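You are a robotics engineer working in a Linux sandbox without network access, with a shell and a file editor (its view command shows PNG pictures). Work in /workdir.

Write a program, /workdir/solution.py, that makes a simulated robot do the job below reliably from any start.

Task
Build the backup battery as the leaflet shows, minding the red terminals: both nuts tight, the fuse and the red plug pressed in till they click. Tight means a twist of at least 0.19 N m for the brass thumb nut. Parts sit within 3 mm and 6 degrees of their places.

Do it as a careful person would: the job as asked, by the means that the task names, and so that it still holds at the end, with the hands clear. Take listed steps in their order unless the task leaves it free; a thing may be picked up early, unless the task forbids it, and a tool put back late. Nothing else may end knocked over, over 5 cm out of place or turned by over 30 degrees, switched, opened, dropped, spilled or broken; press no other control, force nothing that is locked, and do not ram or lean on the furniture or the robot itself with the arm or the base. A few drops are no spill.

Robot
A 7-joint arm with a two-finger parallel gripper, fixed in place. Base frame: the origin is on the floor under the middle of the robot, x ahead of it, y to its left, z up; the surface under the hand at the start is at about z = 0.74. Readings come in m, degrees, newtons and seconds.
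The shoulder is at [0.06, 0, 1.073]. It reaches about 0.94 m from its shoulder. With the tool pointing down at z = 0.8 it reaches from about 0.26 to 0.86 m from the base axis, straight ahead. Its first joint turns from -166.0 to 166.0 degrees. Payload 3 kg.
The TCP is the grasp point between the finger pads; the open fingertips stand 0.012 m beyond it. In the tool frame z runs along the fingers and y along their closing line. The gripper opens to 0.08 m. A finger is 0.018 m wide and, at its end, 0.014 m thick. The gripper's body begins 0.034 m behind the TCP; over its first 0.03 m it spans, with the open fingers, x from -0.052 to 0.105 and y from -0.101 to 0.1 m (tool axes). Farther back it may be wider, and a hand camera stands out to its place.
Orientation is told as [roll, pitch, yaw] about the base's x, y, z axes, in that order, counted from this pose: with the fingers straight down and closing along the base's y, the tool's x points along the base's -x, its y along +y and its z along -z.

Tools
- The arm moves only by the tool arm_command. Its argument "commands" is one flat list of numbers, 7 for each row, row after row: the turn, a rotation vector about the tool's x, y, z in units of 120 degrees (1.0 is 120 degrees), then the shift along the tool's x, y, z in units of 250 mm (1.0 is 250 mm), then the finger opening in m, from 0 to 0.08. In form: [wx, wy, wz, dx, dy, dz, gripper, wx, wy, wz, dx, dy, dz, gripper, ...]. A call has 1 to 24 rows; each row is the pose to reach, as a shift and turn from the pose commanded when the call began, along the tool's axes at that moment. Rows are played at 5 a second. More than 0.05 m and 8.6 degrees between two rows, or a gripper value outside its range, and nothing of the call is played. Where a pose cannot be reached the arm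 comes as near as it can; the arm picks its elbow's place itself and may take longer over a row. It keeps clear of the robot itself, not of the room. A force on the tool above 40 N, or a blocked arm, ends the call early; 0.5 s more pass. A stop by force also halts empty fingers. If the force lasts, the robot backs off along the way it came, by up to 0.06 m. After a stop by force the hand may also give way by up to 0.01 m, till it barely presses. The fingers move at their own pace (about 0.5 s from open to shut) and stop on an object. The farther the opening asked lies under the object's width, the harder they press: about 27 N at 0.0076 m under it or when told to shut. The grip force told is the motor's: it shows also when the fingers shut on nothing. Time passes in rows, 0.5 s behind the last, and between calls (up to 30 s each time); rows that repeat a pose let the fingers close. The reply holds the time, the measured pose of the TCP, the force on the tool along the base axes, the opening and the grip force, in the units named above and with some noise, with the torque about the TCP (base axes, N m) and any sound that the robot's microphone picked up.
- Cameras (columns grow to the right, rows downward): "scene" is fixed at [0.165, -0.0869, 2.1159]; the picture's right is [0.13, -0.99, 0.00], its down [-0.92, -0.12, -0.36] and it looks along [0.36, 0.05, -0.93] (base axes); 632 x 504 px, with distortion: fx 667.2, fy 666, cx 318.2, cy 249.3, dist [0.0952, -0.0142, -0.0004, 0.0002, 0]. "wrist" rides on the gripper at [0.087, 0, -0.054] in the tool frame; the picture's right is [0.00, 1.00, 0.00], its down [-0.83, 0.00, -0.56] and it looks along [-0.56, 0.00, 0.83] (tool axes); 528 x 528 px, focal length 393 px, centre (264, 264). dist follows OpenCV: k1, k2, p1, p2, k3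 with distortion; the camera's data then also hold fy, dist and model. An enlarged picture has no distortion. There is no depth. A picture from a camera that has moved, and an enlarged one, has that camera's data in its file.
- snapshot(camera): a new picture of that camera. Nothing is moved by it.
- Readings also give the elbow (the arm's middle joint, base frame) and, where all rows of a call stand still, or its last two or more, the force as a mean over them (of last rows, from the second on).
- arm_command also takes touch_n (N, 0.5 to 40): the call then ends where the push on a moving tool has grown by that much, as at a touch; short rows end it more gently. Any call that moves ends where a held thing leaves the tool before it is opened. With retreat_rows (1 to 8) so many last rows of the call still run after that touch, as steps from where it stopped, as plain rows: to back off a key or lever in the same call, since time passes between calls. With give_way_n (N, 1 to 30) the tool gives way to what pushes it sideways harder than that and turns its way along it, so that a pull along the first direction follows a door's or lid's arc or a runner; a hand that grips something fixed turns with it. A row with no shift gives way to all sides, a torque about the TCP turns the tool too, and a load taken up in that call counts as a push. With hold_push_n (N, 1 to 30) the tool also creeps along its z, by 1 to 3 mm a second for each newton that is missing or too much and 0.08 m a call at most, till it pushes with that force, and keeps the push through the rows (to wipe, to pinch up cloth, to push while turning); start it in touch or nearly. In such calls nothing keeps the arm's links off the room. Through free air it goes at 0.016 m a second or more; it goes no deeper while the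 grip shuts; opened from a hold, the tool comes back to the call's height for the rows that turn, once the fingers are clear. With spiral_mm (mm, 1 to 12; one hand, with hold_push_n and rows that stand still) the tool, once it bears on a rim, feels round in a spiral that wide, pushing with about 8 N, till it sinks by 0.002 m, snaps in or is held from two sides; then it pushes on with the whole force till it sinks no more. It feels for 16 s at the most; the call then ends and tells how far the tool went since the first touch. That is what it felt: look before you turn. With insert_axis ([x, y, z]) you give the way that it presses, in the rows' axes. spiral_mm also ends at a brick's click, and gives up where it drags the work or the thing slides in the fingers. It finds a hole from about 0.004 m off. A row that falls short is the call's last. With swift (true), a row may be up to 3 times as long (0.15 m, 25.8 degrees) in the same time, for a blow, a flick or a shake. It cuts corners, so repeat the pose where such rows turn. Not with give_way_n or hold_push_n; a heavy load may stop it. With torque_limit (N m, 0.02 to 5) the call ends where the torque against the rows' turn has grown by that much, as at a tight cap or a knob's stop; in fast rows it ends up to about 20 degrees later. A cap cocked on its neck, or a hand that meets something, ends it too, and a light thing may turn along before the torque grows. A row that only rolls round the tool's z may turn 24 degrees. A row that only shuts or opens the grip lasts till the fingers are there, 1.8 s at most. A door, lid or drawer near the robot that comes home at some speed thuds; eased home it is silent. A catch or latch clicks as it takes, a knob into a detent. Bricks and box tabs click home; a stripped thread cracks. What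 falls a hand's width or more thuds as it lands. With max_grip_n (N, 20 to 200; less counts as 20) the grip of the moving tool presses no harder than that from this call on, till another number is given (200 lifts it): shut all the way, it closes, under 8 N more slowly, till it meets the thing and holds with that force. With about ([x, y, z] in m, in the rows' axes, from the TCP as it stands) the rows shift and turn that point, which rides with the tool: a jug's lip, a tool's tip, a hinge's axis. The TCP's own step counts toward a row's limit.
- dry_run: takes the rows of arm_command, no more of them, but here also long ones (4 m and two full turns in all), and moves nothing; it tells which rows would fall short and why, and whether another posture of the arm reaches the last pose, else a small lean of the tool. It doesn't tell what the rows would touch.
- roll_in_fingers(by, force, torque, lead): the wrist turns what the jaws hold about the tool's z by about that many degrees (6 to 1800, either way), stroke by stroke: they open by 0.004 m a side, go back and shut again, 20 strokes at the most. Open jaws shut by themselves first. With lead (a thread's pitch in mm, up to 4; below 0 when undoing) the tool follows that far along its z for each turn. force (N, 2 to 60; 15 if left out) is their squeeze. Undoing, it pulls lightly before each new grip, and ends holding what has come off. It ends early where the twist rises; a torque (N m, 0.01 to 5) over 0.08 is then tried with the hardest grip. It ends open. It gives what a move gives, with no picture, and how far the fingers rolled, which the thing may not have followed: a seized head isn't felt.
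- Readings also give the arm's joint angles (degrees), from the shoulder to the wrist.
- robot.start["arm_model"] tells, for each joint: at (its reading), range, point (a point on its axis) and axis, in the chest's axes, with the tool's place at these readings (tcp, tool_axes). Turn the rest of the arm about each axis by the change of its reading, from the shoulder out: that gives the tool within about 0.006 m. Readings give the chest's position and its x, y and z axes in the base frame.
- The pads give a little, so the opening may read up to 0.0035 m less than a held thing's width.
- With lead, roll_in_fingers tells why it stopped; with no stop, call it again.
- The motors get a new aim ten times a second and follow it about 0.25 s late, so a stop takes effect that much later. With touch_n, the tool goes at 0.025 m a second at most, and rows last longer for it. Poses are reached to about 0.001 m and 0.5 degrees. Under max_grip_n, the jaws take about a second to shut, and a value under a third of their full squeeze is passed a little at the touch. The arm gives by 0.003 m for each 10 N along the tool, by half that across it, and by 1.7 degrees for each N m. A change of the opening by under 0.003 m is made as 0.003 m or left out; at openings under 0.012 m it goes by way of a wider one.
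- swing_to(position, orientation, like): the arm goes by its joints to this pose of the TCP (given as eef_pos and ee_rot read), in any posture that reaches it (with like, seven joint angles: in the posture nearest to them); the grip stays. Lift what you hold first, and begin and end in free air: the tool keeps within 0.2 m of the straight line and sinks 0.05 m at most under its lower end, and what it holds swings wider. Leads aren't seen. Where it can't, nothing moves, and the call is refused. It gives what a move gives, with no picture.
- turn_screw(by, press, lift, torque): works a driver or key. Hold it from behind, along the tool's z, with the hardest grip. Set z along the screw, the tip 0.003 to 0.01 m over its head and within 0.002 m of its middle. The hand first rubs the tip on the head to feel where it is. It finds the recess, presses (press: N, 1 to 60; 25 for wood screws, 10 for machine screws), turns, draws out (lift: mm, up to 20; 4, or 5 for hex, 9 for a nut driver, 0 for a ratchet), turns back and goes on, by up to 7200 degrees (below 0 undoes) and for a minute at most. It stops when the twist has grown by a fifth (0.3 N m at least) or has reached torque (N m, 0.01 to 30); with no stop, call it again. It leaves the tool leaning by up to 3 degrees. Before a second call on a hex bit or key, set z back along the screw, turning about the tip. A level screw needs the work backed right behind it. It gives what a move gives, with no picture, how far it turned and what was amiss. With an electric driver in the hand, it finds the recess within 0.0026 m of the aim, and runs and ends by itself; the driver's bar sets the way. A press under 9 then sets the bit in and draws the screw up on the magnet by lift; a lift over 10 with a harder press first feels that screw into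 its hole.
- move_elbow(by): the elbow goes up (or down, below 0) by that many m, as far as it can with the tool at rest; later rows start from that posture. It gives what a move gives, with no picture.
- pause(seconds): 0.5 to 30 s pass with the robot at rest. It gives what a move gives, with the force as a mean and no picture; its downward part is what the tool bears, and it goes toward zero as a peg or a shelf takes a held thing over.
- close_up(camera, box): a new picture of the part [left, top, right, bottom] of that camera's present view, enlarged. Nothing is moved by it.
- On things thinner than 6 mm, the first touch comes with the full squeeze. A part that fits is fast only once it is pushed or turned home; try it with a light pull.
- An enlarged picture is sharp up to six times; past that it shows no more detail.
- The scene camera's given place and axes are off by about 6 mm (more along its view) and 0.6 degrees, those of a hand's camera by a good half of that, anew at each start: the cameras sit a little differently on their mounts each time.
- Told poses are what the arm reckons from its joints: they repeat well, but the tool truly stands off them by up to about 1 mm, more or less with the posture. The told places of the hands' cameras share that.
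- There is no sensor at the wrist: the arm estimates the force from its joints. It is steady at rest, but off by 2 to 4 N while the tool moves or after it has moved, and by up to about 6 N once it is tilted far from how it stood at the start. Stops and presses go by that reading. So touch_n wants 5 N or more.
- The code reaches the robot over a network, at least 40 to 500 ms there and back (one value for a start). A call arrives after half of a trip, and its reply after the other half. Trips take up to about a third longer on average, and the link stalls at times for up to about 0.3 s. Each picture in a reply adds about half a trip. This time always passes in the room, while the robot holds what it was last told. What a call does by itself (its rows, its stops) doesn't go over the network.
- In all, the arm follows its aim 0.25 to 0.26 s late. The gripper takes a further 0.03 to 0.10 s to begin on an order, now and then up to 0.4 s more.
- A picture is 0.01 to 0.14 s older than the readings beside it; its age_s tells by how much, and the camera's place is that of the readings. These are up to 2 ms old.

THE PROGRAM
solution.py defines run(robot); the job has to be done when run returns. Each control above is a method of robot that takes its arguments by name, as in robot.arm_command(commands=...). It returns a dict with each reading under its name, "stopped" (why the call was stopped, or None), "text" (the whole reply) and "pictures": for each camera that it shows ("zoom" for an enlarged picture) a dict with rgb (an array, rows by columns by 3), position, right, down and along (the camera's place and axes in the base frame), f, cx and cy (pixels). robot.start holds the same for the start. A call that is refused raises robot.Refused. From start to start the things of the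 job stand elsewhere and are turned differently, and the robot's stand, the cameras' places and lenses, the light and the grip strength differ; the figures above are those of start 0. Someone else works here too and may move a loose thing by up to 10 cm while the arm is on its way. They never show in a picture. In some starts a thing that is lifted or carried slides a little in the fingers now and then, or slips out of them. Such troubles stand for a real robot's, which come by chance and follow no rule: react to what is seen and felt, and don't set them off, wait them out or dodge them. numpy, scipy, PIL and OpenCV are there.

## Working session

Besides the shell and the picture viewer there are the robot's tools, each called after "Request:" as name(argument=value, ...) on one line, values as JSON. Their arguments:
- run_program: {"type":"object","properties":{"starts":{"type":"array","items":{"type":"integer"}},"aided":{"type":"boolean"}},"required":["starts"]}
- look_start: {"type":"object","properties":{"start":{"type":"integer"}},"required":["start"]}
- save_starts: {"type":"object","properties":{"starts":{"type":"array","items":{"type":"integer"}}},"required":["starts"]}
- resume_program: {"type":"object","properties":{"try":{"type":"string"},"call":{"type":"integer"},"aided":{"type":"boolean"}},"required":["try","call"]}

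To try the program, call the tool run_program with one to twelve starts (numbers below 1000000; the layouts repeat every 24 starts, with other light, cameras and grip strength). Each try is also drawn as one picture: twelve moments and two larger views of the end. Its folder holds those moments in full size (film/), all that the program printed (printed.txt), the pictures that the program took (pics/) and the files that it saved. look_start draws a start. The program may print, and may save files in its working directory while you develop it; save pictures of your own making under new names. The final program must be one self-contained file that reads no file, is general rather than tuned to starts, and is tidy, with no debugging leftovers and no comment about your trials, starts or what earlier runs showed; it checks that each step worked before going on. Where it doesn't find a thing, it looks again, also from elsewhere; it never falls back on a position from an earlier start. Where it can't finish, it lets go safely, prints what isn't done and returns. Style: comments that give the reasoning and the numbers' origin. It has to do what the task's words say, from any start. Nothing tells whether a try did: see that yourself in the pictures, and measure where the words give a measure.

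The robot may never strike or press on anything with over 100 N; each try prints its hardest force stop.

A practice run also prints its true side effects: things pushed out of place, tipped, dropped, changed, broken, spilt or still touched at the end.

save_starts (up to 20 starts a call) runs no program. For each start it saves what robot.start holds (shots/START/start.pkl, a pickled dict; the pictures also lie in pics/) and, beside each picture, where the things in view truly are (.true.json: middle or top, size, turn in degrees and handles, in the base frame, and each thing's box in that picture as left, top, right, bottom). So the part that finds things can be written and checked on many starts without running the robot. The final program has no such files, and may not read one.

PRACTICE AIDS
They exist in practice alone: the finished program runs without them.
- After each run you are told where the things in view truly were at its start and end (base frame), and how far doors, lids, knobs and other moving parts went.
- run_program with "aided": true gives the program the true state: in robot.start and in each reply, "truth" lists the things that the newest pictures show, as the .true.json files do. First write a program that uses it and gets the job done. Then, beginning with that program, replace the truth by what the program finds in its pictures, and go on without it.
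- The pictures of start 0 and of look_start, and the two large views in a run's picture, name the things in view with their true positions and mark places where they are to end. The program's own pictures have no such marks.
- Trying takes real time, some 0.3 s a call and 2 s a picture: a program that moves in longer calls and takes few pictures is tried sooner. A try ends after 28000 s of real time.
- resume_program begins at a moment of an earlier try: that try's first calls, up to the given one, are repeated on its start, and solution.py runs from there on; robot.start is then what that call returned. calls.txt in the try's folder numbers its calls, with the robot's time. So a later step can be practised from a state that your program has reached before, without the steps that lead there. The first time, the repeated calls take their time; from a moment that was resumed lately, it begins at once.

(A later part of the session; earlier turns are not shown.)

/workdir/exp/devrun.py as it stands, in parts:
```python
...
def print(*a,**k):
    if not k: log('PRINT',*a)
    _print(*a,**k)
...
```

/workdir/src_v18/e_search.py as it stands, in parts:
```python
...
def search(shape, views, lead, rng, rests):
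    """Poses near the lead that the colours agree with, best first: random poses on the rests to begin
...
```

View /workdir/tmp/m.png

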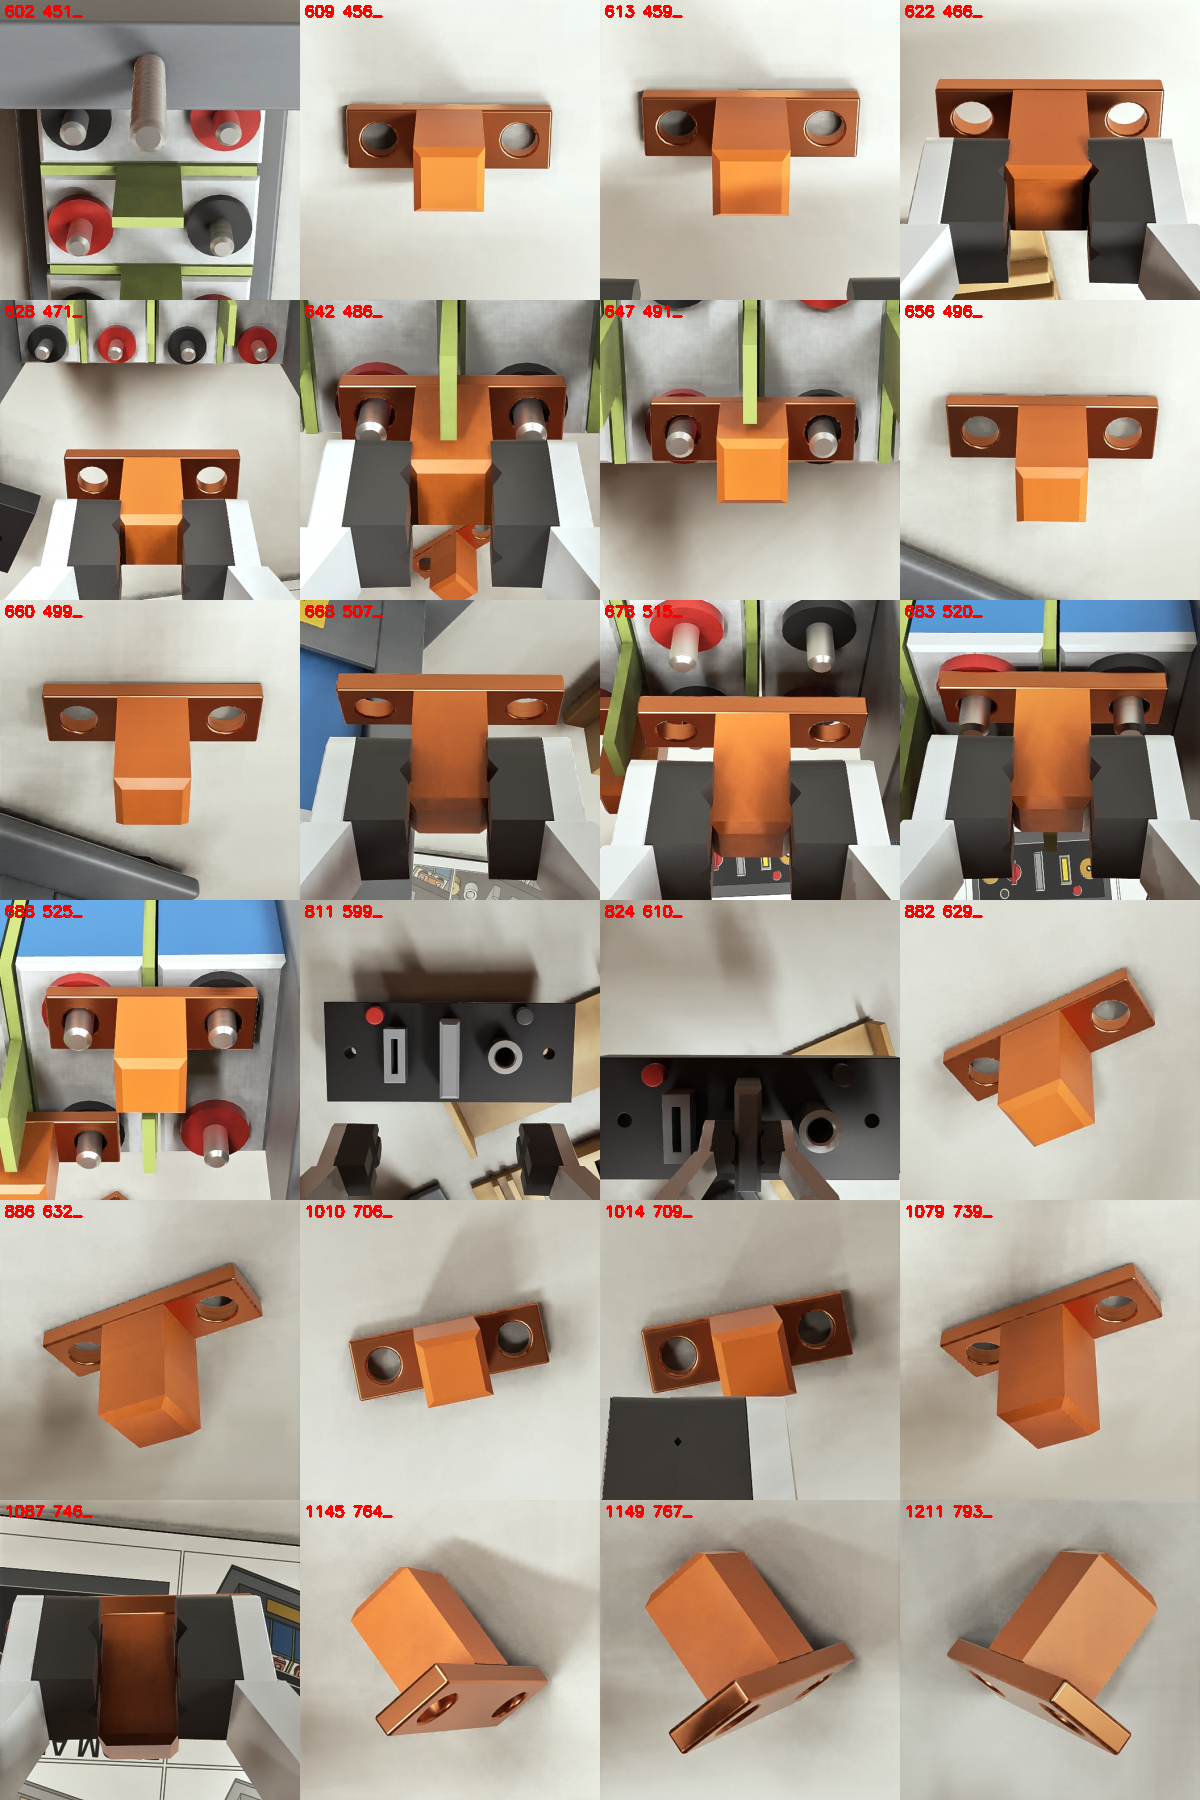

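```bash
cd /workdir; for d in runs/*_start{10,34,58,82,106,130}; do [ -f $d/log.txt ] || continue; echo "== $d"; awk '/plan the right front link/{p=1} /VERIFY the right front link/{p=0} p' $d/log.txt | grep -E "plan|SLIDE|SHOVE|PRINT|RECON|shoved|slid" | cut -c1-175 | head -14; done; cat src/f_hand.py
```

```text
== runs/027_start34
== runs/031_start34
[ 416  686.1] plan the right front link NONE 1.3s
[ 416  686.1] plan the right front link NONE 1.3s
[ 416  686.1] plan the right front link NONE 1.3s
[ 416  686.1] plan the right front link at [0.67 0.59 0.75] w 14.0 tcp [ 0.    3.58 26.04] lean 24>24 seat 0.7s
[ 416  686.1] SLIDE [-11.37 -33.1    0.  ] tcp [-71.41   0.   107.29] lean 35
[ 431  717.7]   slid [-13.07 -26.2    0.  ]
[ 431  717.7] plan the right front link NONE 1.6s
[ 431  717.7] plan the right front link NONE 1.9s
[ 431  717.7] plan the right front link NONE 1.3s
[ 431  717.7] plan the right front link NONE 2.5s
[ 431  717.7] plan the right front link NONE 1.7s
[ 431  717.7] plan the right front link NONE 1.4s
[ 431  717.7] plan the right front link at [0.67 0.59 0.75] w 14.0 tcp [ 0.    3.58 26.04] lean 24>24 seat 0.7s
[ 431  717.7] SLIDE [-65.85  23.74   0.  ] tcp [-71.41   0.   107.29] lean 35
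== runs/033_start58
[ 691  947.1] plan the right front link NONE 0.8s
[ 700  961.6] plan the right front link NONE 0.8s
[ 700  961.6] plan the right front link at [0.67 0.6  0.75] w 14.0 tcp [ 0.    3.58 26.04] lean 24>24 seat cost 1.0 0.3s
[ 700  961.6] SLIDE [-11.35 -33.11   0.  ] tcp [-71.41   0.   107.29] lean 35
[ 715  987.6]   slid [-11.82 -27.83   0.  ]
[ 715  987.6] plan the right front link NONE 0.9s
[ 725 1001.1] plan the right front link NONE 0.9s
[ 725 1001.1] plan the right front link at [0.67 0.6  0.75] w 16.0 tcp [ 9.11  8.89 18.7 ] lean 15>15 table [0.26 0.45 0.74] tilt 0>0 cost 8.8 16.1s
[ 725 1001.1] SLIDE [-32.91  11.92   0.  ] tcp [-71.41   0.   107.29] lean 35
[ 740 1042.1]   slid [-36.05 -21.16   0.  ]
[ 740 1042.1] plan the right front link at [0.67 0.6  0.75] w 18.000000000000004 tcp [11.75  5.1  18.7 ] lean 15>15 table [0.2  0.48 0.74] tilt 0>0 cost 8.8 14.9s
[ 769 1097.9] PRINT the right front link: the link slipped out of the fingers
[ 769 1097.9] plan the right front link at [0.64 0.53 0.75] w 22.0 tcp [-8.41 -6.83 -6.63] lean 0>51 table [0.19 0.49 0.76] tilt 90>90 cost 9.0 15.6s
[ 784 1135.6] PRINT the right front link: the grip on the link failed
== runs/034_start82
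[ 424  619.5] plan the right front link NONE 1.0s
[ 433  634.8] plan the right front link NONE 1.1s
[ 433  634.8] plan the right front link at [0.67 0.6  0.75] w 14.0 tcp [ 0.    3.58 26.04] lean 24>24 seat cost 1.0 0.3s
[ 433  634.8] SLIDE [-11.35 -33.11   0.  ] tcp [-71.41   0.   107.29] lean 35
[ 448  668.0]   slid [-11.97 -25.71   0.  ]
[ 448  668.0] plan the right front link NONE 1.1s
[ 458  683.0] plan the right front link NONE 1.1s
[ 484  741.6] plan the right front link at [0.67 0.6  0.75] w 18.000000000000004 tcp [ 5.1  11.75 18.7 ] lean 15>15 table [0.12 0.56 0.74] tilt 0>0 cost 8.8 19.1s
[ 500  783.3] replan True None
[ 517  834.4] plan the right front link at [0.11 0.57 0.75] w 14.0 tcp [-0.   -1.83 26.61] lean 12>12 seat cost 1.0 0.4s
== runs/038_start106
[ 450  565.0] plan the right front link NONE 1.0s
[ 450  565.0] RECONSIDER [array([0.67, 0.6 , 0.75])] [array([0.68, 0.84, 0.86])]
[ 501  627.3] plan the right front link NONE 1.2s
[ 501  627.3] plan the right front link at [0.67 0.6  0.75] w 14.0 tcp [ 0.    3.58 26.04] lean 24>24 seat cost 1.0 0.3s
[ 501  627.3] SLIDE [-11.37 -33.1    0.  ] tcp [-71.41   0.   107.29] lean 35
[ 516  660.1]   slid [-11.43 -23.17   0.  ]
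[ 516  660.1] plan the right front link NONE 2.1s
[ 516  660.1] RECONSIDER [array([0.67, 0.6 , 0.75])] [array([0.67, 0.85, 0.86])]
[ 568  720.5] plan the right front link NONE 1.0s
[ 568  720.5] SHOVE link [0.67 0.6  0.75] [-75.18  27.36   0.  ] lean 22
[ 596  767.0]   shoved [-71.72  27.97  -0.  ]
[ 596  767.0] plan the right front link at [0.6  0.62 0.75] w 14.0 tcp [ 0.    1.83 26.61] lean 12>12 seat cost 1.0 0.3s
== runs/039_start130
[ 464  609.8] plan the right front link NONE 2.0s
[ 464  609.8] RECONSIDER [array([0.67, 0.59, 0.75])] [array([0.68, 0.85, 0.86])]
[ 513  670.6] plan the right front link NONE 1.0s
[ 513  670.6] SHOVE link [0.67 0.6  0.75] [-20.   -34.64   0.  ] lean 20
[ 541  713.4]   shoved [-18.39 -34.3   -0.  ]
[ 541  713.4] plan the right front link NONE 1.0s
[ 541  713.4] SHOVE link [0.65 0.56 0.75] [ -4.34 -24.62   0.  ] lean 15
[ 569  754.4]   shoved [ 0.05 -3.2   0.  ]
[ 569  754.4] plan the right front link at [0.65 0.56 0.75] w 14.0 tcp [ 0.    4.92 24.75] lean 6>6 seat cost 1.2 0.3s


# ---------------------------------------------------------------- the hand and its clearance
# In mm and in the tool's axes, from the robot's description and from pictures of the hand.

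PAD_MIDDLE, PAD_HALF, TIP = 2.8, 9, 12
FINGER = Shape([block("black", 0, 7.25, 18, 14.5, -6.5, TIP), block("white", 0, 18.5, 21, 16, -34.5, -23.5),
                block("white", 0, -4.5, 21, 9, -20, 0).moved(pose(rx(32), (0, 15.5 * MM, -6.5 * MM)))])
PALM = Shape([block("white", 0, 0, 41, 202, -52, -34.5), block("white", 0, 0, 50, 204, -80, -52),
              block("white", 0, 0, 64, 204, -127, -80), block("black", -36, 0, 32, 36, -85, -46),
              block("black", 0, 0, 26, 26, -13, 13).moved(pose(ry(-34), (0.093, 0, -0.067))),  # the camera
              block("black", 0, 0, 64, 22, -7, 7).moved(pose(ry(-21), (0.054, 0, -0.085))),  # its strut
              block("white", 0, -45, 64, 92, -158, -112), peg("white", 0, 0, 98, -292, -112)])  # the last joint
# The wrist and the forearm, from the middle of the sixth joint: y is its axis, z the next or the last one's.
WRIST = Shape([block("white", -44, -5, 88, 100, -70, 50), peg("white", 0, 0, 96, -128, 55).moved(pose(rx(90)))])
FOREARM = Shape([block("white", 0, 82, 72, 56, -200, 0), peg("white", 0, 0, 112, -400, -160)])
TABLE_TOP = Thing("table", Shape([block("table", 0, 0, 3000, 3000, -100, 0)]), shift(z=TABLE))
FAR = 30 * MM  # clearances are told up to this


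def fingers(T, opening):
    return [Thing("finger", FINGER, T @ pose(rz(a)) @ shift(y=opening / 2)) for a in (0, 180)]


def hand(opening):
    return fingers(np.eye(4), opening) + [Thing("palm", PALM, np.eye(4))]


def placed_boxes(boxes, T):
    boxes = boxes @ np.swapaxes(T[..., None, :3, :3], -1, -2)
    boxes[..., 0, :] += T[..., None, :3, 3]
    return boxes


def boxes_of(things):
    return np.concatenate([placed_boxes(thing.shape.boxes, thing.T) for thing in things])


def clearance(poses, moving, fixed, sweep=(0, 0, 0), far=FAR):
    """For each pose, the least gap between the moving things (given in its axes), swept along a
    line, and the fixed ones. Two boxes and a sweep are apart along a normal of two of their edges."""
    poses = np.reshape(poses, (-1, 4, 4))
    sweep = np.broadcast_to(sweep, (len(poses), 3)) / 2
    moving, fixed = boxes_of(moving), boxes_of(fixed)
    first, second = np.triu_indices(7, 1)
    result = np.full(len(poses), far)
    for start in range(0, len(poses), 200):
        a, s = placed_boxes(moving, poses[start:start + 200]), sweep[start:start + 200]
        a[:, :, 0] += s[:, None]
        reach_a, reach_b = np.abs(a[:, :, 1:]).sum(2) + np.abs(s)[:, None] + far, np.abs(fixed[:, 1:]).sum(1)
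        around = ((fixed[:, 0] - reach_b < (a[:, :, 0] + reach_a).max((0, 1)))
                  & (fixed[:, 0] + reach_b > (a[:, :, 0] - reach_a).min((0, 1)))).all(1)
        b, reach_b = fixed[around], reach_b[around]
        i, j, k = np.nonzero((np.abs(a[:, :, None, 0] - b[:, 0]) < reach_a[:, :, None] + reach_b).all(-1))
        edges = np.concatenate([a[i, j, 1:], b[k, 1:], s[i, None]], 1)
        normals = np.cross(edges[:, first], edges[:, second])
        length = np.linalg.norm(normals, axis=2)
        gaps = np.abs(normals @ (a[i, j, 0] - b[k, 0])[..., None])[..., 0]
        gaps -= np.abs(normals @ edges.transpose(0, 2, 1)).sum(2)
        np.minimum.at(result, start + i, np.where(length > 1e-10, gaps / (length + 1e-20), -1).max(1))
    return result


# ---------------------------------------------------------------- grips
# For each part, the pairs of faces that the pads can take: the turn about the part's z from its y
# to the closing line, the width, the faces' breadth, their lower and upper ends, the heights to
# aim at (all mm), and a cost for the less handy pairs. On the heavy cells the pads' upper rim keeps
# 2 mm or more from the seam at 84 and from the top at 88, since a rim that catches an edge jolts the hand.

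FACES = {
    "cell": [(0, 56, 27, 0, 88, (83, 67, 52), 0), (90, 27, 56, 0, 88, (83, 67, 50), 1)],
    "divider": [(0, 16, 2.6, 77, 100, (90,), 0), (90, 2.6, 16, 60, 100, (90,), 1), (0, 55, 2.6, 0, 75, (62,), 2)],
    "link": [(90, 14, 14, 5, 25, (16, 18), 0), (0, 14, 14, 5, 25, (16,), 0), (90, 44.6, 14, 0, 3.9, (4,), 4)],
    "lid": [(90, 12, 46, 17, 40, (31,), 0), (0, 48, 12, 17, 40, (31,), 0.3), (0, 70, 40, 0, 16, (8,), 3)],
    "nut": [(a, 25, 12, 4, 17, (10,), 0) for a in (0, 45, 90, 135)],
    "fuse": [(0, 29, 9, 11, 31, (22,), 0), (90, 9, 27, 11, 31, (23,), 0.3)],
    "plug": [(0, 30, 7, 17, 36.5, (27,), 0), (90, 7, 28, 17, 36.5, (28,), 0.3)],
}


class Grips:
    """Tool poses in a part's axes, with the width between the pads and a cost."""

    MAKESHIFT = 8  # from this cost on a grip may turn the part, and only serves to move it about the table

    def __init__(self, poses, widths, costs):
        self.poses, self.widths, self.costs = np.reshape(poses, (-1, 4, 4)), np.array(widths), np.array(costs, float)

    def only(self, which):
        return Grips(self.poses[which], self.widths[which], self.costs[which])

    def __add__(self, other):
        return Grips(*(np.concatenate([a, b]) for a, b in zip(vars(self).values(), vars(other).values())))


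def grips_on(name):
    """All round each pair of faces in steps of 6 degrees, with the pads on the middle or off it."""
    pad = np.array([(x, 0, z + PAD_MIDDLE) for x in np.linspace(-8.5, 8.5, 18) for z in np.linspace(-8.5, 8.5, 18)])
    part, grips = [Thing(name, SHAPES[name], np.eye(4))], Grips([], [], [])
    for spin, width, breadth, low, high, heights, extra in FACES[name]:
        full = min(breadth, 2 * PAD_HALF) * min(high - low, 2 * PAD_HALF)
        poses, costs = [], []
        for flip, lean, height in itertools.product((0, 180), range(-180, 180, 6), heights):
            R, side = ry(lean) @ rz(flip) @ DOWN, np.sign(lean)
            offsets = [(back, 0) for back in (0, 3, 6)]
            if name == "link" and abs(lean) < 20:  # their seats are close to the studs
                offsets += itertools.product((0, 3, 6), (-4, 4))
            if breadth < 3:  # for a plate that lies flat the fingers go right down to the table
                offsets += [(0, side * (PAD_HALF * np.abs(R[0]).sum() - breadth / 2 + 0.6))] * (36 < abs(lean) < 100)
            elif breadth < 15 and 20 < abs(lean) < 160:  # the part lies low, and the tool leans over it
                offsets += [(0, side * aside) for aside in (4, 7, 9.5)]
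            for back, aside in offsets:
                p = np.array([aside, 0, height]) - R[:, 2] * (PAD_MIDDLE + back)
                x, _, z = (pad @ R.T + p).T
                share = min(1, ((np.abs(x) < breadth / 2) & (z > low) & (z < high)).sum() / full)
                if share > (0.02 if breadth < 3 and aside else 0.22):
                    poses.append(pose(rz(spin)) @ pose(R, p * MM))
                    costs.append(1.5 * (1 - share) + 0.05 * (back + abs(aside)) + 0.02 * abs(heights[0] - height))
        free = clearance(poses, hand((width + 4) * MM), part, far=2 * MM) > 1 * MM
        grips += Grips(np.array(poses)[free], [width * MM] * free.sum(), np.array(costs)[free] + extra)
    return grips


def sliding_grips():
    """Grips to slide the battery by, in the frame's axes: on a pillar from its outer side, the lower the better."""
    poses, costs = [], []
    for height, end, flip, lean in itertools.product((60, 85, 105, 115), (0, 180), (0, 180), range(0, 81, 5)):
        R = ry(lean) @ rz(flip) @ DOWN
        poses.append(pose(rz(end)) @ pose(R, (np.array([STUD_X + 1, 0, height]) - R[:, 2] * PAD_MIDDLE) * MM))
        costs.append(height / 60)
    return Grips(poses, [74 * MM] * len(poses), costs)  # wider than the pillar, so that the open jaws pass the lid


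def leading_grips(name):
    """Poses from which the open fingertips come down 3 mm onto an aid, one toward each end. Unlike a grip,
    that needs no room at its sides."""
    R = np.array([rz(spin) @ ry(lean) @ DOWN for spin in (90, -90) for lean in range(-60, 61, 5)])
    places = (AIDS[name] + 3 + PAD_HALF * np.abs(R[:, 2, :1])) * UP - TIP * R[:, :, 2]
    return Grips(pose(R, places * MM), [45 * MM] * len(R), np.zeros(len(R)))


def makeshift_grips(part):
    """Level grips from all sides and all along the part as it lies, wherever two spots of it face each other."""
    points, centre, poses, widths, costs = part.surface, apply(part.T, part.shape.mass_centre), [], [], []
    square = heading(part.T[:3, np.abs(part.T[2, :3]).argmin()])
    for yaw in square + np.arange(0, 180, 15):
        along, across, height = ((points - centre) @ rz(yaw)).T
        for place in np.arange(-0.084, 0.09, 0.012):
            window = np.abs(along - place) < (PAD_HALF + 1) * MM
            if not along.min() + 4 * MM < place < along.max() - 4 * MM or not window.any():
                continue
            top = height[window].max()
            level = height > top - 20 * MM
            window &= level
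            low, high = across[window].min(), across[window].max()
            near, far = (np.c_[along, height][window & (np.abs(across - side) < 1 * MM)] for side in (low, high))
            askew = KDTree(near).query(far)[0].min() / (high - low + 2 * MM)
            # A part that goes on widening past the pads' rims is a wedge, and would squirt out.
            flare = np.ptp(across[level & (np.abs(along - place) < (PAD_HALF + 6) * MM)]) - (high - low)
            if high - low > 0.072 or askew > 0.35 or flare > 3 * MM:  # about what the pads' friction holds
                continue
            # Pinched between two level edges, a part that isn't flat tends to roll out.
            rolling = max(np.ptp(near[:, 1]), np.ptp(far[:, 1])) < 3 * MM < 0.5 * np.ptp(height[window])
            for flip, lean in itertools.product((0, 180), range(-45, 61, 15)):
                R = rz(yaw + flip) @ ry(lean) @ DOWN
                pad = centre + rz(yaw) @ (place, (low + high) / 2, top - 10 * MM)
                pad[2] = max(pad[2], TABLE + part.lift + (PAD_HALF * np.abs(R[2]).sum() + 1.2) * MM)
                poses.append(inv(part.T) @ pose(R, pad - R[:, 2] * PAD_MIDDLE * MM))
                widths.append(np.ceil((high - low) / (2 * MM)) * 2 * MM)
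                costs.append(Grips.MAKESHIFT + 10 * askew + 4 * rolling + abs(place) / 0.015)
    grips = Grips(poses, widths, costs)
    grips.costs += 3 * sum(alike(grips.poses, tried) for tried in part.tried)
    return grips


def shoving_grips(part, way, rng, count=600):
    """Poses drawn by chance from which the shut fingertips come down 3 mm to move the part along the way:
    onto the table just behind it, or onto the part itself, which clings to them better than to the table."""
    spots = apply(part.T, rng.choice(part.shape.patches[0], count)) - way * rng.uniform(0, 8 * MM, (count, 1))
    spots[:, 2] = TABLE + 0.3
    rims = [part.shape.cast(apply(inv(part.T), spots + 3 * MM * rz(angle)[:, 0]), np.tile(-part.T[2, :3], (count, 1)))
            for angle in (0, 120, 240)]
    drops, faces = np.minimum([rim[0] for rim in rims], 0.3), rims[0][2]
    spots[:, 2] += 3 * MM - drops.min(0)
    # On the part they have to stay 3 mm off its edges, and to push within the pads' friction angle.
    slant = np.degrees(np.arccos((part.shape.normals[faces] @ part.T[:3, :3].T @ unit(UP - 0.5 * way)).clip(-1, 1)))
    usable = (drops.min(0) == 0.3) | (np.ptp(drops, axis=0) < 4 * MM) & (drops.max(0) < 0.3) & (slant < 40)
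    leans = np.radians(rng.uniform((-30, -45, 0), (30, 65, 0), (count, 3)))
    R = turn(rng.uniform(-np.pi, np.pi, (count, 1)) * UP) @ turn(leans) @ DOWN
    corners = R @ np.array(list(itertools.product((-PAD_HALF, PAD_HALF), (-14.5, 14.5), [TIP]))).T * MM
    lowest = corners[np.arange(count), :, corners[:, 2].argmin(1)]
    off_middle = np.abs((spots - apply(part.T, part.shape.mass_centre)) @ np.cross(UP, way)) / part.shape.radius
    costs = 6 * off_middle + (spots[:, 2] - TABLE) / 0.03  # high up, a push may topple it
    return Grips(inv(part.T) @ pose(R, spots - lowest), np.zeros(count), costs).only(usable)
```

```bash
cd /workdir; python3 - <<'E'
import glob,re,numpy as np,collections
R=collections.defaultdict(list)
for f in sorted(glob.glob('runs/03[3-9]*/log.txt')+glob.glob('runs/0[45]*/log.txt')):
    L=open(f).read().split('\n')
    for i,l in enumerate(L):
        m=re.search(r'plan (.*?) at (\[.*?\]) w (\S+) .*lean (\S+) .*cost (\S+)',l)
        if m and float(m[5])>=8 and i+1<len(L) and not re.search('SLIDE|SHOVE| plan ',L[i+1]):
            out='ok';tilt=''
            for k in L[i+1:]:
                t=re.search(r'inspect.*tilt (\d+)',k)
                if t: tilt=t[1]
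                if 'PRINT' in k: out=k.split(': ')[-1][:32];break
                if ' plan ' in k or 'VERIFY' in k: break
            R[m[1].split()[-1] if 'cell' not in m[1] else 'cell'].append(f'{f[5:8]}/{f[14:-8]} t{tilt} w{float(m[3]):.0f} c{m[5]} {out}')
        if 'SHOVE' in l:
            nxt=[k for k in L[i+1:i+14] if re.search('shoved|PRINT| plan ',k)][:2]
            R['SHOVE'].append(f'{f[5:8]}/{f[14:-8]} {l[20:75]} -> '+' | '.join(re.sub(r'tcp.*lean','',k[14:110]) for k in nxt))
for k,v in R.items():
    print(k,len(v));print('  '+('\n  ' if k=='SHOVE' else '; ').join(v))
E
```

```text
divider 15
  033/49 t89 w56 c8.0 ok; 033/58 t90 w56 c8.0 the divider slipped out of the f; 033/58 t90 w56 c8.0 ok; 033/58 t90 w56 c8.8 the divider has shifted in the f; 033/58 t90 w56 c8.0 ok; 033/59 t86 w56 c8.0 ok; 035/107 t90 w56 c8.0 the divider slipped out of the f; 035/107 t90 w56 c8.0 the fingers met something on the; 035/107 t90 w56 c9.6 ok; 049/67 t90 w56 c8.0 the divider has shifted in the f; 049/67 t90 w56 c9.6 ok; 052/77 t88 w56 c8.0 ok; 053/125 t90 w56 c9.6 the divider lies otherwise than ; 053/125 t90 w56 c9.6 ok; 053/96 t90 w56 c8.0 ok
fuse 9
  033/51 t w32 c9.7 the fuse isn't where it was; 034/80 t90 w34 c8.0 ok; 035/103 t90 w40 c8.6 ok; 038/18 t90 w34 c8.0 ok; 038/36 t90 w40 c8.6 ok; 039/60 t90 w34 c8.0 ok; 043/56 t90 w34 c8.0 ok; 043/79 t90 w40 c8.6 ok; 047/66 t90 w34 c8.0 ok
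link 12
  033/58 t0 w18 c8.8 the link slipped out of the fing; 033/58 t127 w22 c9.0 the grip on the link failed; 033/58 t w22 c9.0 the link isn't where it was; 033/58 t127 w22 c9.0 the grip on the link failed; 033/58 t127 w22 c9.0 the grip on the link failed; 033/58 t122 w22 c9.0 the link seems to have been move; 033/58 t164 w16 c8.1 the link lies otherwise than it ; 033/58 t127 w26 c10.6 there is no place for the link a; 034/82 t0 w18 c8.8 ok; 039/21 t31 w18 c10.5 ok; 052/69 t31 w18 c10.5 ok; 053/117 t31 w18 c10.5 ok
plug 2
  034/73 t90 w38 c10.6 ok; 052/67 t108 w38 c8.4 ok
nut 6
  034/76 t0 w26 c8.0 ok; 038/123 t89 w18 c8.0 ok; 040/100 t0 w26 c8.0 ok; 041/100 t0 w26 c8.0 ok; 042/76 t0 w26 c8.0 ok; 053/124 t0 w26 c8.0 ok
cell 16
  035/107 t90 w62 c10.4 the grip on the cell failed; 035/107 t90 w48 c11.0 the grip on the cell failed; 035/107 t90 w32 c11.5 the grip on the cell failed; 035/107 t90 w48 c11.0 the cell lies otherwise than it ; 035/107 t90 w48 c11.0 the grip on the cell failed; 035/107 t90 w48 c14.0 a divider lies 0.025 m from wher; 035/107 t90 w48 c14.0 the grip on the cell failed; 035/107 t w56 c13.2 a divider lies 0.075 m from wher; 035/107 t90 w48 c17.0 the grip on the cell failed; 035/107 t90 w68 c11.3 the cell lies otherwise than it ; 035/107 t w68 c12.0 a divider lies 0.025 m from wher; 035/107 t90 w68 c12.0 the cell lies otherwise than it ; 035/107 t90 w68 c11.3 the fingers met something on the; 035/107 t w64 c9.8 a divider lies 0.011 m from wher; 035/107 t91 w64 c9.8 ok; 037/13 t90 w34 c11.7 ok
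SHOVE 23
  035/107 cell [0.65 0.14 0.75] [-37.59  13.68   0.  ] lean 16 -> PRINT cell 4: a rack is nowhere to be seen | plan cell 4 NONE 0.6s
  035/107 divider [0.59 0.1  0.75] [-80.   0.   0.] lean 52 -> PRINT the right divider: the fingers met something on the way to the divider | plan the right divider NONE 0.3s
  035/107 divider [0.59 0.1  0.75] [-80.   0.   0.] lean 36 ->   shoved [ 0.15 -0.05 -0.06] | plan the right divider NONE 0.3s
  035/107 divider [0.59 0.1  0.75] [-80.   0.   0.] lean 32 ->   shoved [ 0.23 -0.31 -0.02] | plan the right divider NONE 0.3s
  035/107 divider [0.59 0.1  0.75] [-80.   0.   0.] lean 35 -> PRINT the right divider: the fingers met something on the way to the divider | plan the right divider NONE 0.3s
  035/107 divider [0.59 0.1  0.75] [-80.   0.   0.] lean 28 ->   shoved [-16.13   1.88  -0.79] | plan the right divider NONE 0.3s
  035/107 divider [0.58 0.1  0.75] [-80.   0.   0.] lean 30 ->   shoved [-14.14   3.33  -5.28] | plan the right divider at [0.56 0.11 0.74] w 56.0  15>15 table [ 
  035/107 lid [ 0.96 -0.1   0.76] [23.49  8.55  0.  ] lean 32 ->   shoved [ 0.04 -0.17  0.  ] | plan the lid NONE 0.9s
  035/107 lid [ 0.96 -0.1   0.76] [23.49  8.55  0.  ] lean 31 ->   shoved [-0.03 -0.09 -0.  ] | plan the lid NONE 0.9s
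  035/107 lid [ 0.96 -0.1   0.76] [23.49  8.55  0.  ] lean 32 ->   shoved [ 0.18 -0.08 -0.  ] | plan the lid NONE 0.9s
  035/107 lid [ 0.96 -0.1   0.76] [19.15 16.07  0.  ] lean 30 ->   shoved [10.62  5.43 -0.  ] | plan the lid NONE 0.8s
  038/106 link [0.67 0.6  0.75] [-75.18  27.36   0.  ] lean 22 ->   shoved [-71.72  27.97  -0.  ] | plan the right front link at [0.6  0.62 0.75] w 14.0  12>12 seat cos
  038/123 nut [0.74 0.54 0.75] [-25.   0.   0.] lean 26 ->   shoved [ 0.18  8.74 -0.  ] | plan the right nut NONE 0.7s
  038/123 nut [0.74 0.55 0.75] [-23.49  -8.55   0.  ] lean 28 ->   shoved [ 5.7  -3.82 -0.23] | plan the right nut NONE 0.4s
  038/123 nut [0.74 0.55 0.75] [-19.15  16.07   0.  ] lean 30 ->   shoved [-16.58  16.54  -0.  ] | plan the right nut NONE 0.6s
  038/123 nut [0.73 0.56 0.75] [  4.34 -24.62   0.  ] lean 27 ->   shoved [-0.    1.68  0.  ] | plan the right nut NONE 0.6s
  038/123 nut [0.73 0.57 0.75] [-23.49  -8.55   0.  ] lean 26 ->   shoved [-9.5   8.65  4.08] | plan the right nut NONE 0.4s
  038/123 nut [0.72 0.57 0.75] [ 12.5  -21.65   0.  ] lean 29 ->   shoved [ 0.51  0.09 -0.  ] | plan the right nut NONE 0.4s
  038/123 nut [0.72 0.57 0.75] [ 20.   -34.64   0.  ] lean 26 ->   shoved [ 4.63 -3.31 -0.99] | plan the right nut NONE 0.4s
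  038/123 nut [0.72 0.57 0.75] [-19.15 -16.07   0.  ] lean 28 ->   shoved [-4.55 -4.69 -0.  ] | plan the right nut NONE 0.4s
  039/130 link [0.67 0.6  0.75] [-20.   -34.64   0.  ] lean 20 ->   shoved [-18.39 -34.3   -0.  ] | plan the right front link NONE 1.0s
  039/130 link [0.65 0.56 0.75] [ -4.34 -24.62   0.  ] lean 15 ->   shoved [ 0.05 -3.2   0.  ] | plan the right front link at [0.65 0.56 0.75] w 14.0  6>6 seat cost 
  049/67 divider [0.65 0.15 0.74] [-80.   0.   0.] lean 4 ->   shoved [-27.03  -0.45  -2.91] | plan the right divider at [0.62 0.15 0.74] w 56.0  15>15 table [ 
lid 6
  035/107 t28 w66 c12.4 the grip on the lid failed; 037/14 t25 w60 c10.6 ok; 038/20 t28 w58 c10.9 ok; 041/107 t30 w64 c14.6 the lid slipped out of the finge; 049/68 t29 w70 c10.8 ok; 049/86 t25 w60 c10.6 ok
```

```bash
cd /workdir; sed -n '/^class Thing/,/^def /p' src/c1_shape.py | head -30; grep -n "makeshift_grips\|\.tried\|stuck" src/*.py; sed -n 1,25p exp/fusesim.py | cut -c1-220; ls runs/{033_start58,034_start82,038_start106,039_start130}/cp_9.pkl
```

```text
class Thing:
    """A shape at a pose."""

    def __init__(self, name, shape, T):
        self.name, self.shape, self.T = name, shape, T
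        self.views = []  # those taken of it since it last moved
        self.tried = []  # the grips that were tried on it, as tool poses in its axes

    @property
    def middle(self):
        return apply(self.T, self.shape.centre)

    @property
    def lift(self):
        """The height of its lowest point over the table."""
        return float(self.corners[:, 2].min()) - TABLE

    @property
    def corners(self):
        return apply(self.T, self.shape.tips + self.shape.centre)

    @property
    def surface(self):
        """Points all over it, and closely along its edges."""
        edges = np.linspace(self.shape.ends[:, 0], self.shape.ends[:, 1], int(self.shape.radius / MM) // 2)
        return apply(self.T, np.vstack([edges.reshape(-1, 3), self.shape.patches[0]]))

    def depth_of(self, points):
        """How far inside it the deepest of the points lies."""
        beyond = apply(inv(self.T), points) @ self.shape.normals.T - self.shape.offsets
src/c1_shape.py:192:        self.tried = []  # the grips that were tried on it, as tool poses in its axes
src/f_hand.py:142:def makeshift_grips(part):
src/f_hand.py:172:    grips.costs += 3 * sum(alike(grips.poses, tried) for tried in part.tried)
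src/i_plan.py:214:            grips = usual + makeshift_grips(part) if effort == 2 else usual
src/i_plan.py:228:        return np.isfinite(Station(self.bench, part, part.T, self.grips[part.name] + makeshift_grips(part)).costs.min())
src/i_plan.py:261:                grips = self.grips[part.name] + makeshift_grips(part)
src/j_job.py:15:        self.stuck = 0  # how many times running there has been no plan
src/j_job.py:45:        part.tried.append(grip.poses[0])
src/j_job.py:334:        self.stuck = 0 if plan else self.stuck + 1
src/j_job.py:335:        if self.stuck % 5 == 1 or not parts:  # something may have been seen wrongly
src/j_job.py:344:        slide = (self.stuck > 3 or not push) and planner.make_room(
exec(open('/workdir/exp/plansim.py').read())
import glob,shutil
by={}
for f in sorted(glob.glob('/workdir/runs/*/cp_13.pkl')):
    run=f.split('/')[3];lay=int(run.split('start')[1])%24
    if run>'036' and run[:3] not in('045','046'): by[lay]=f
for lay in sorted(by)[int(sys.argv[1])::2]:
    c=pickle.load(open(by[lay],'rb'));job=Job(FakeRobot(c['start']));b=job.bench;b.margin=c['margin']
    b.things=[Thing(n,SHAPES.get(n) or Shape([block("table",0,29,s[0]/MM,60,0,305)]),T) for n,T,s,v in c['things']];b.built=[b.things[k] for k in c['built']];b.travel=lambda T,q:None
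    t=time.time();print(lay,sim_place(job,SEATS[14]),'%.0fs'%(time.time()-t),flush=True)
runs/033_start58/cp_9.pkl
runs/034_start82/cp_9.pkl
runs/038_start106/cp_9.pklls: cannot access 'runs/039_start130/cp_9.pkl': No such file or directory
```

```bash
cd /workdir && ls && wc -l src/*.py
```

```text
build.py
exp
mont.py
pics
res.sh
runs
shots
solution.py
src
src_v1
src_v10
src_v11
src_v12
src_v13
src_v14
src_v15
src_v16
src_v17
src_v18
src_v2
src_v3
src_v4
src_v5
src_v6
src_v7
src_v8
src_v9
start0
tmp
   109 src/a_geom.py
    77 src/b_kin.py
    29 src/c0_colours.py
   231 src/c1_shape.py
    76 src/c2_parts.py
   232 src/d_view.py
   202 src/e_search.py
   194 src/f_hand.py
    88 src/g_arm.py
   467 src/h_bench.py
   382 src/i_plan.py
   571 src/j_job.py
  2658 total
```

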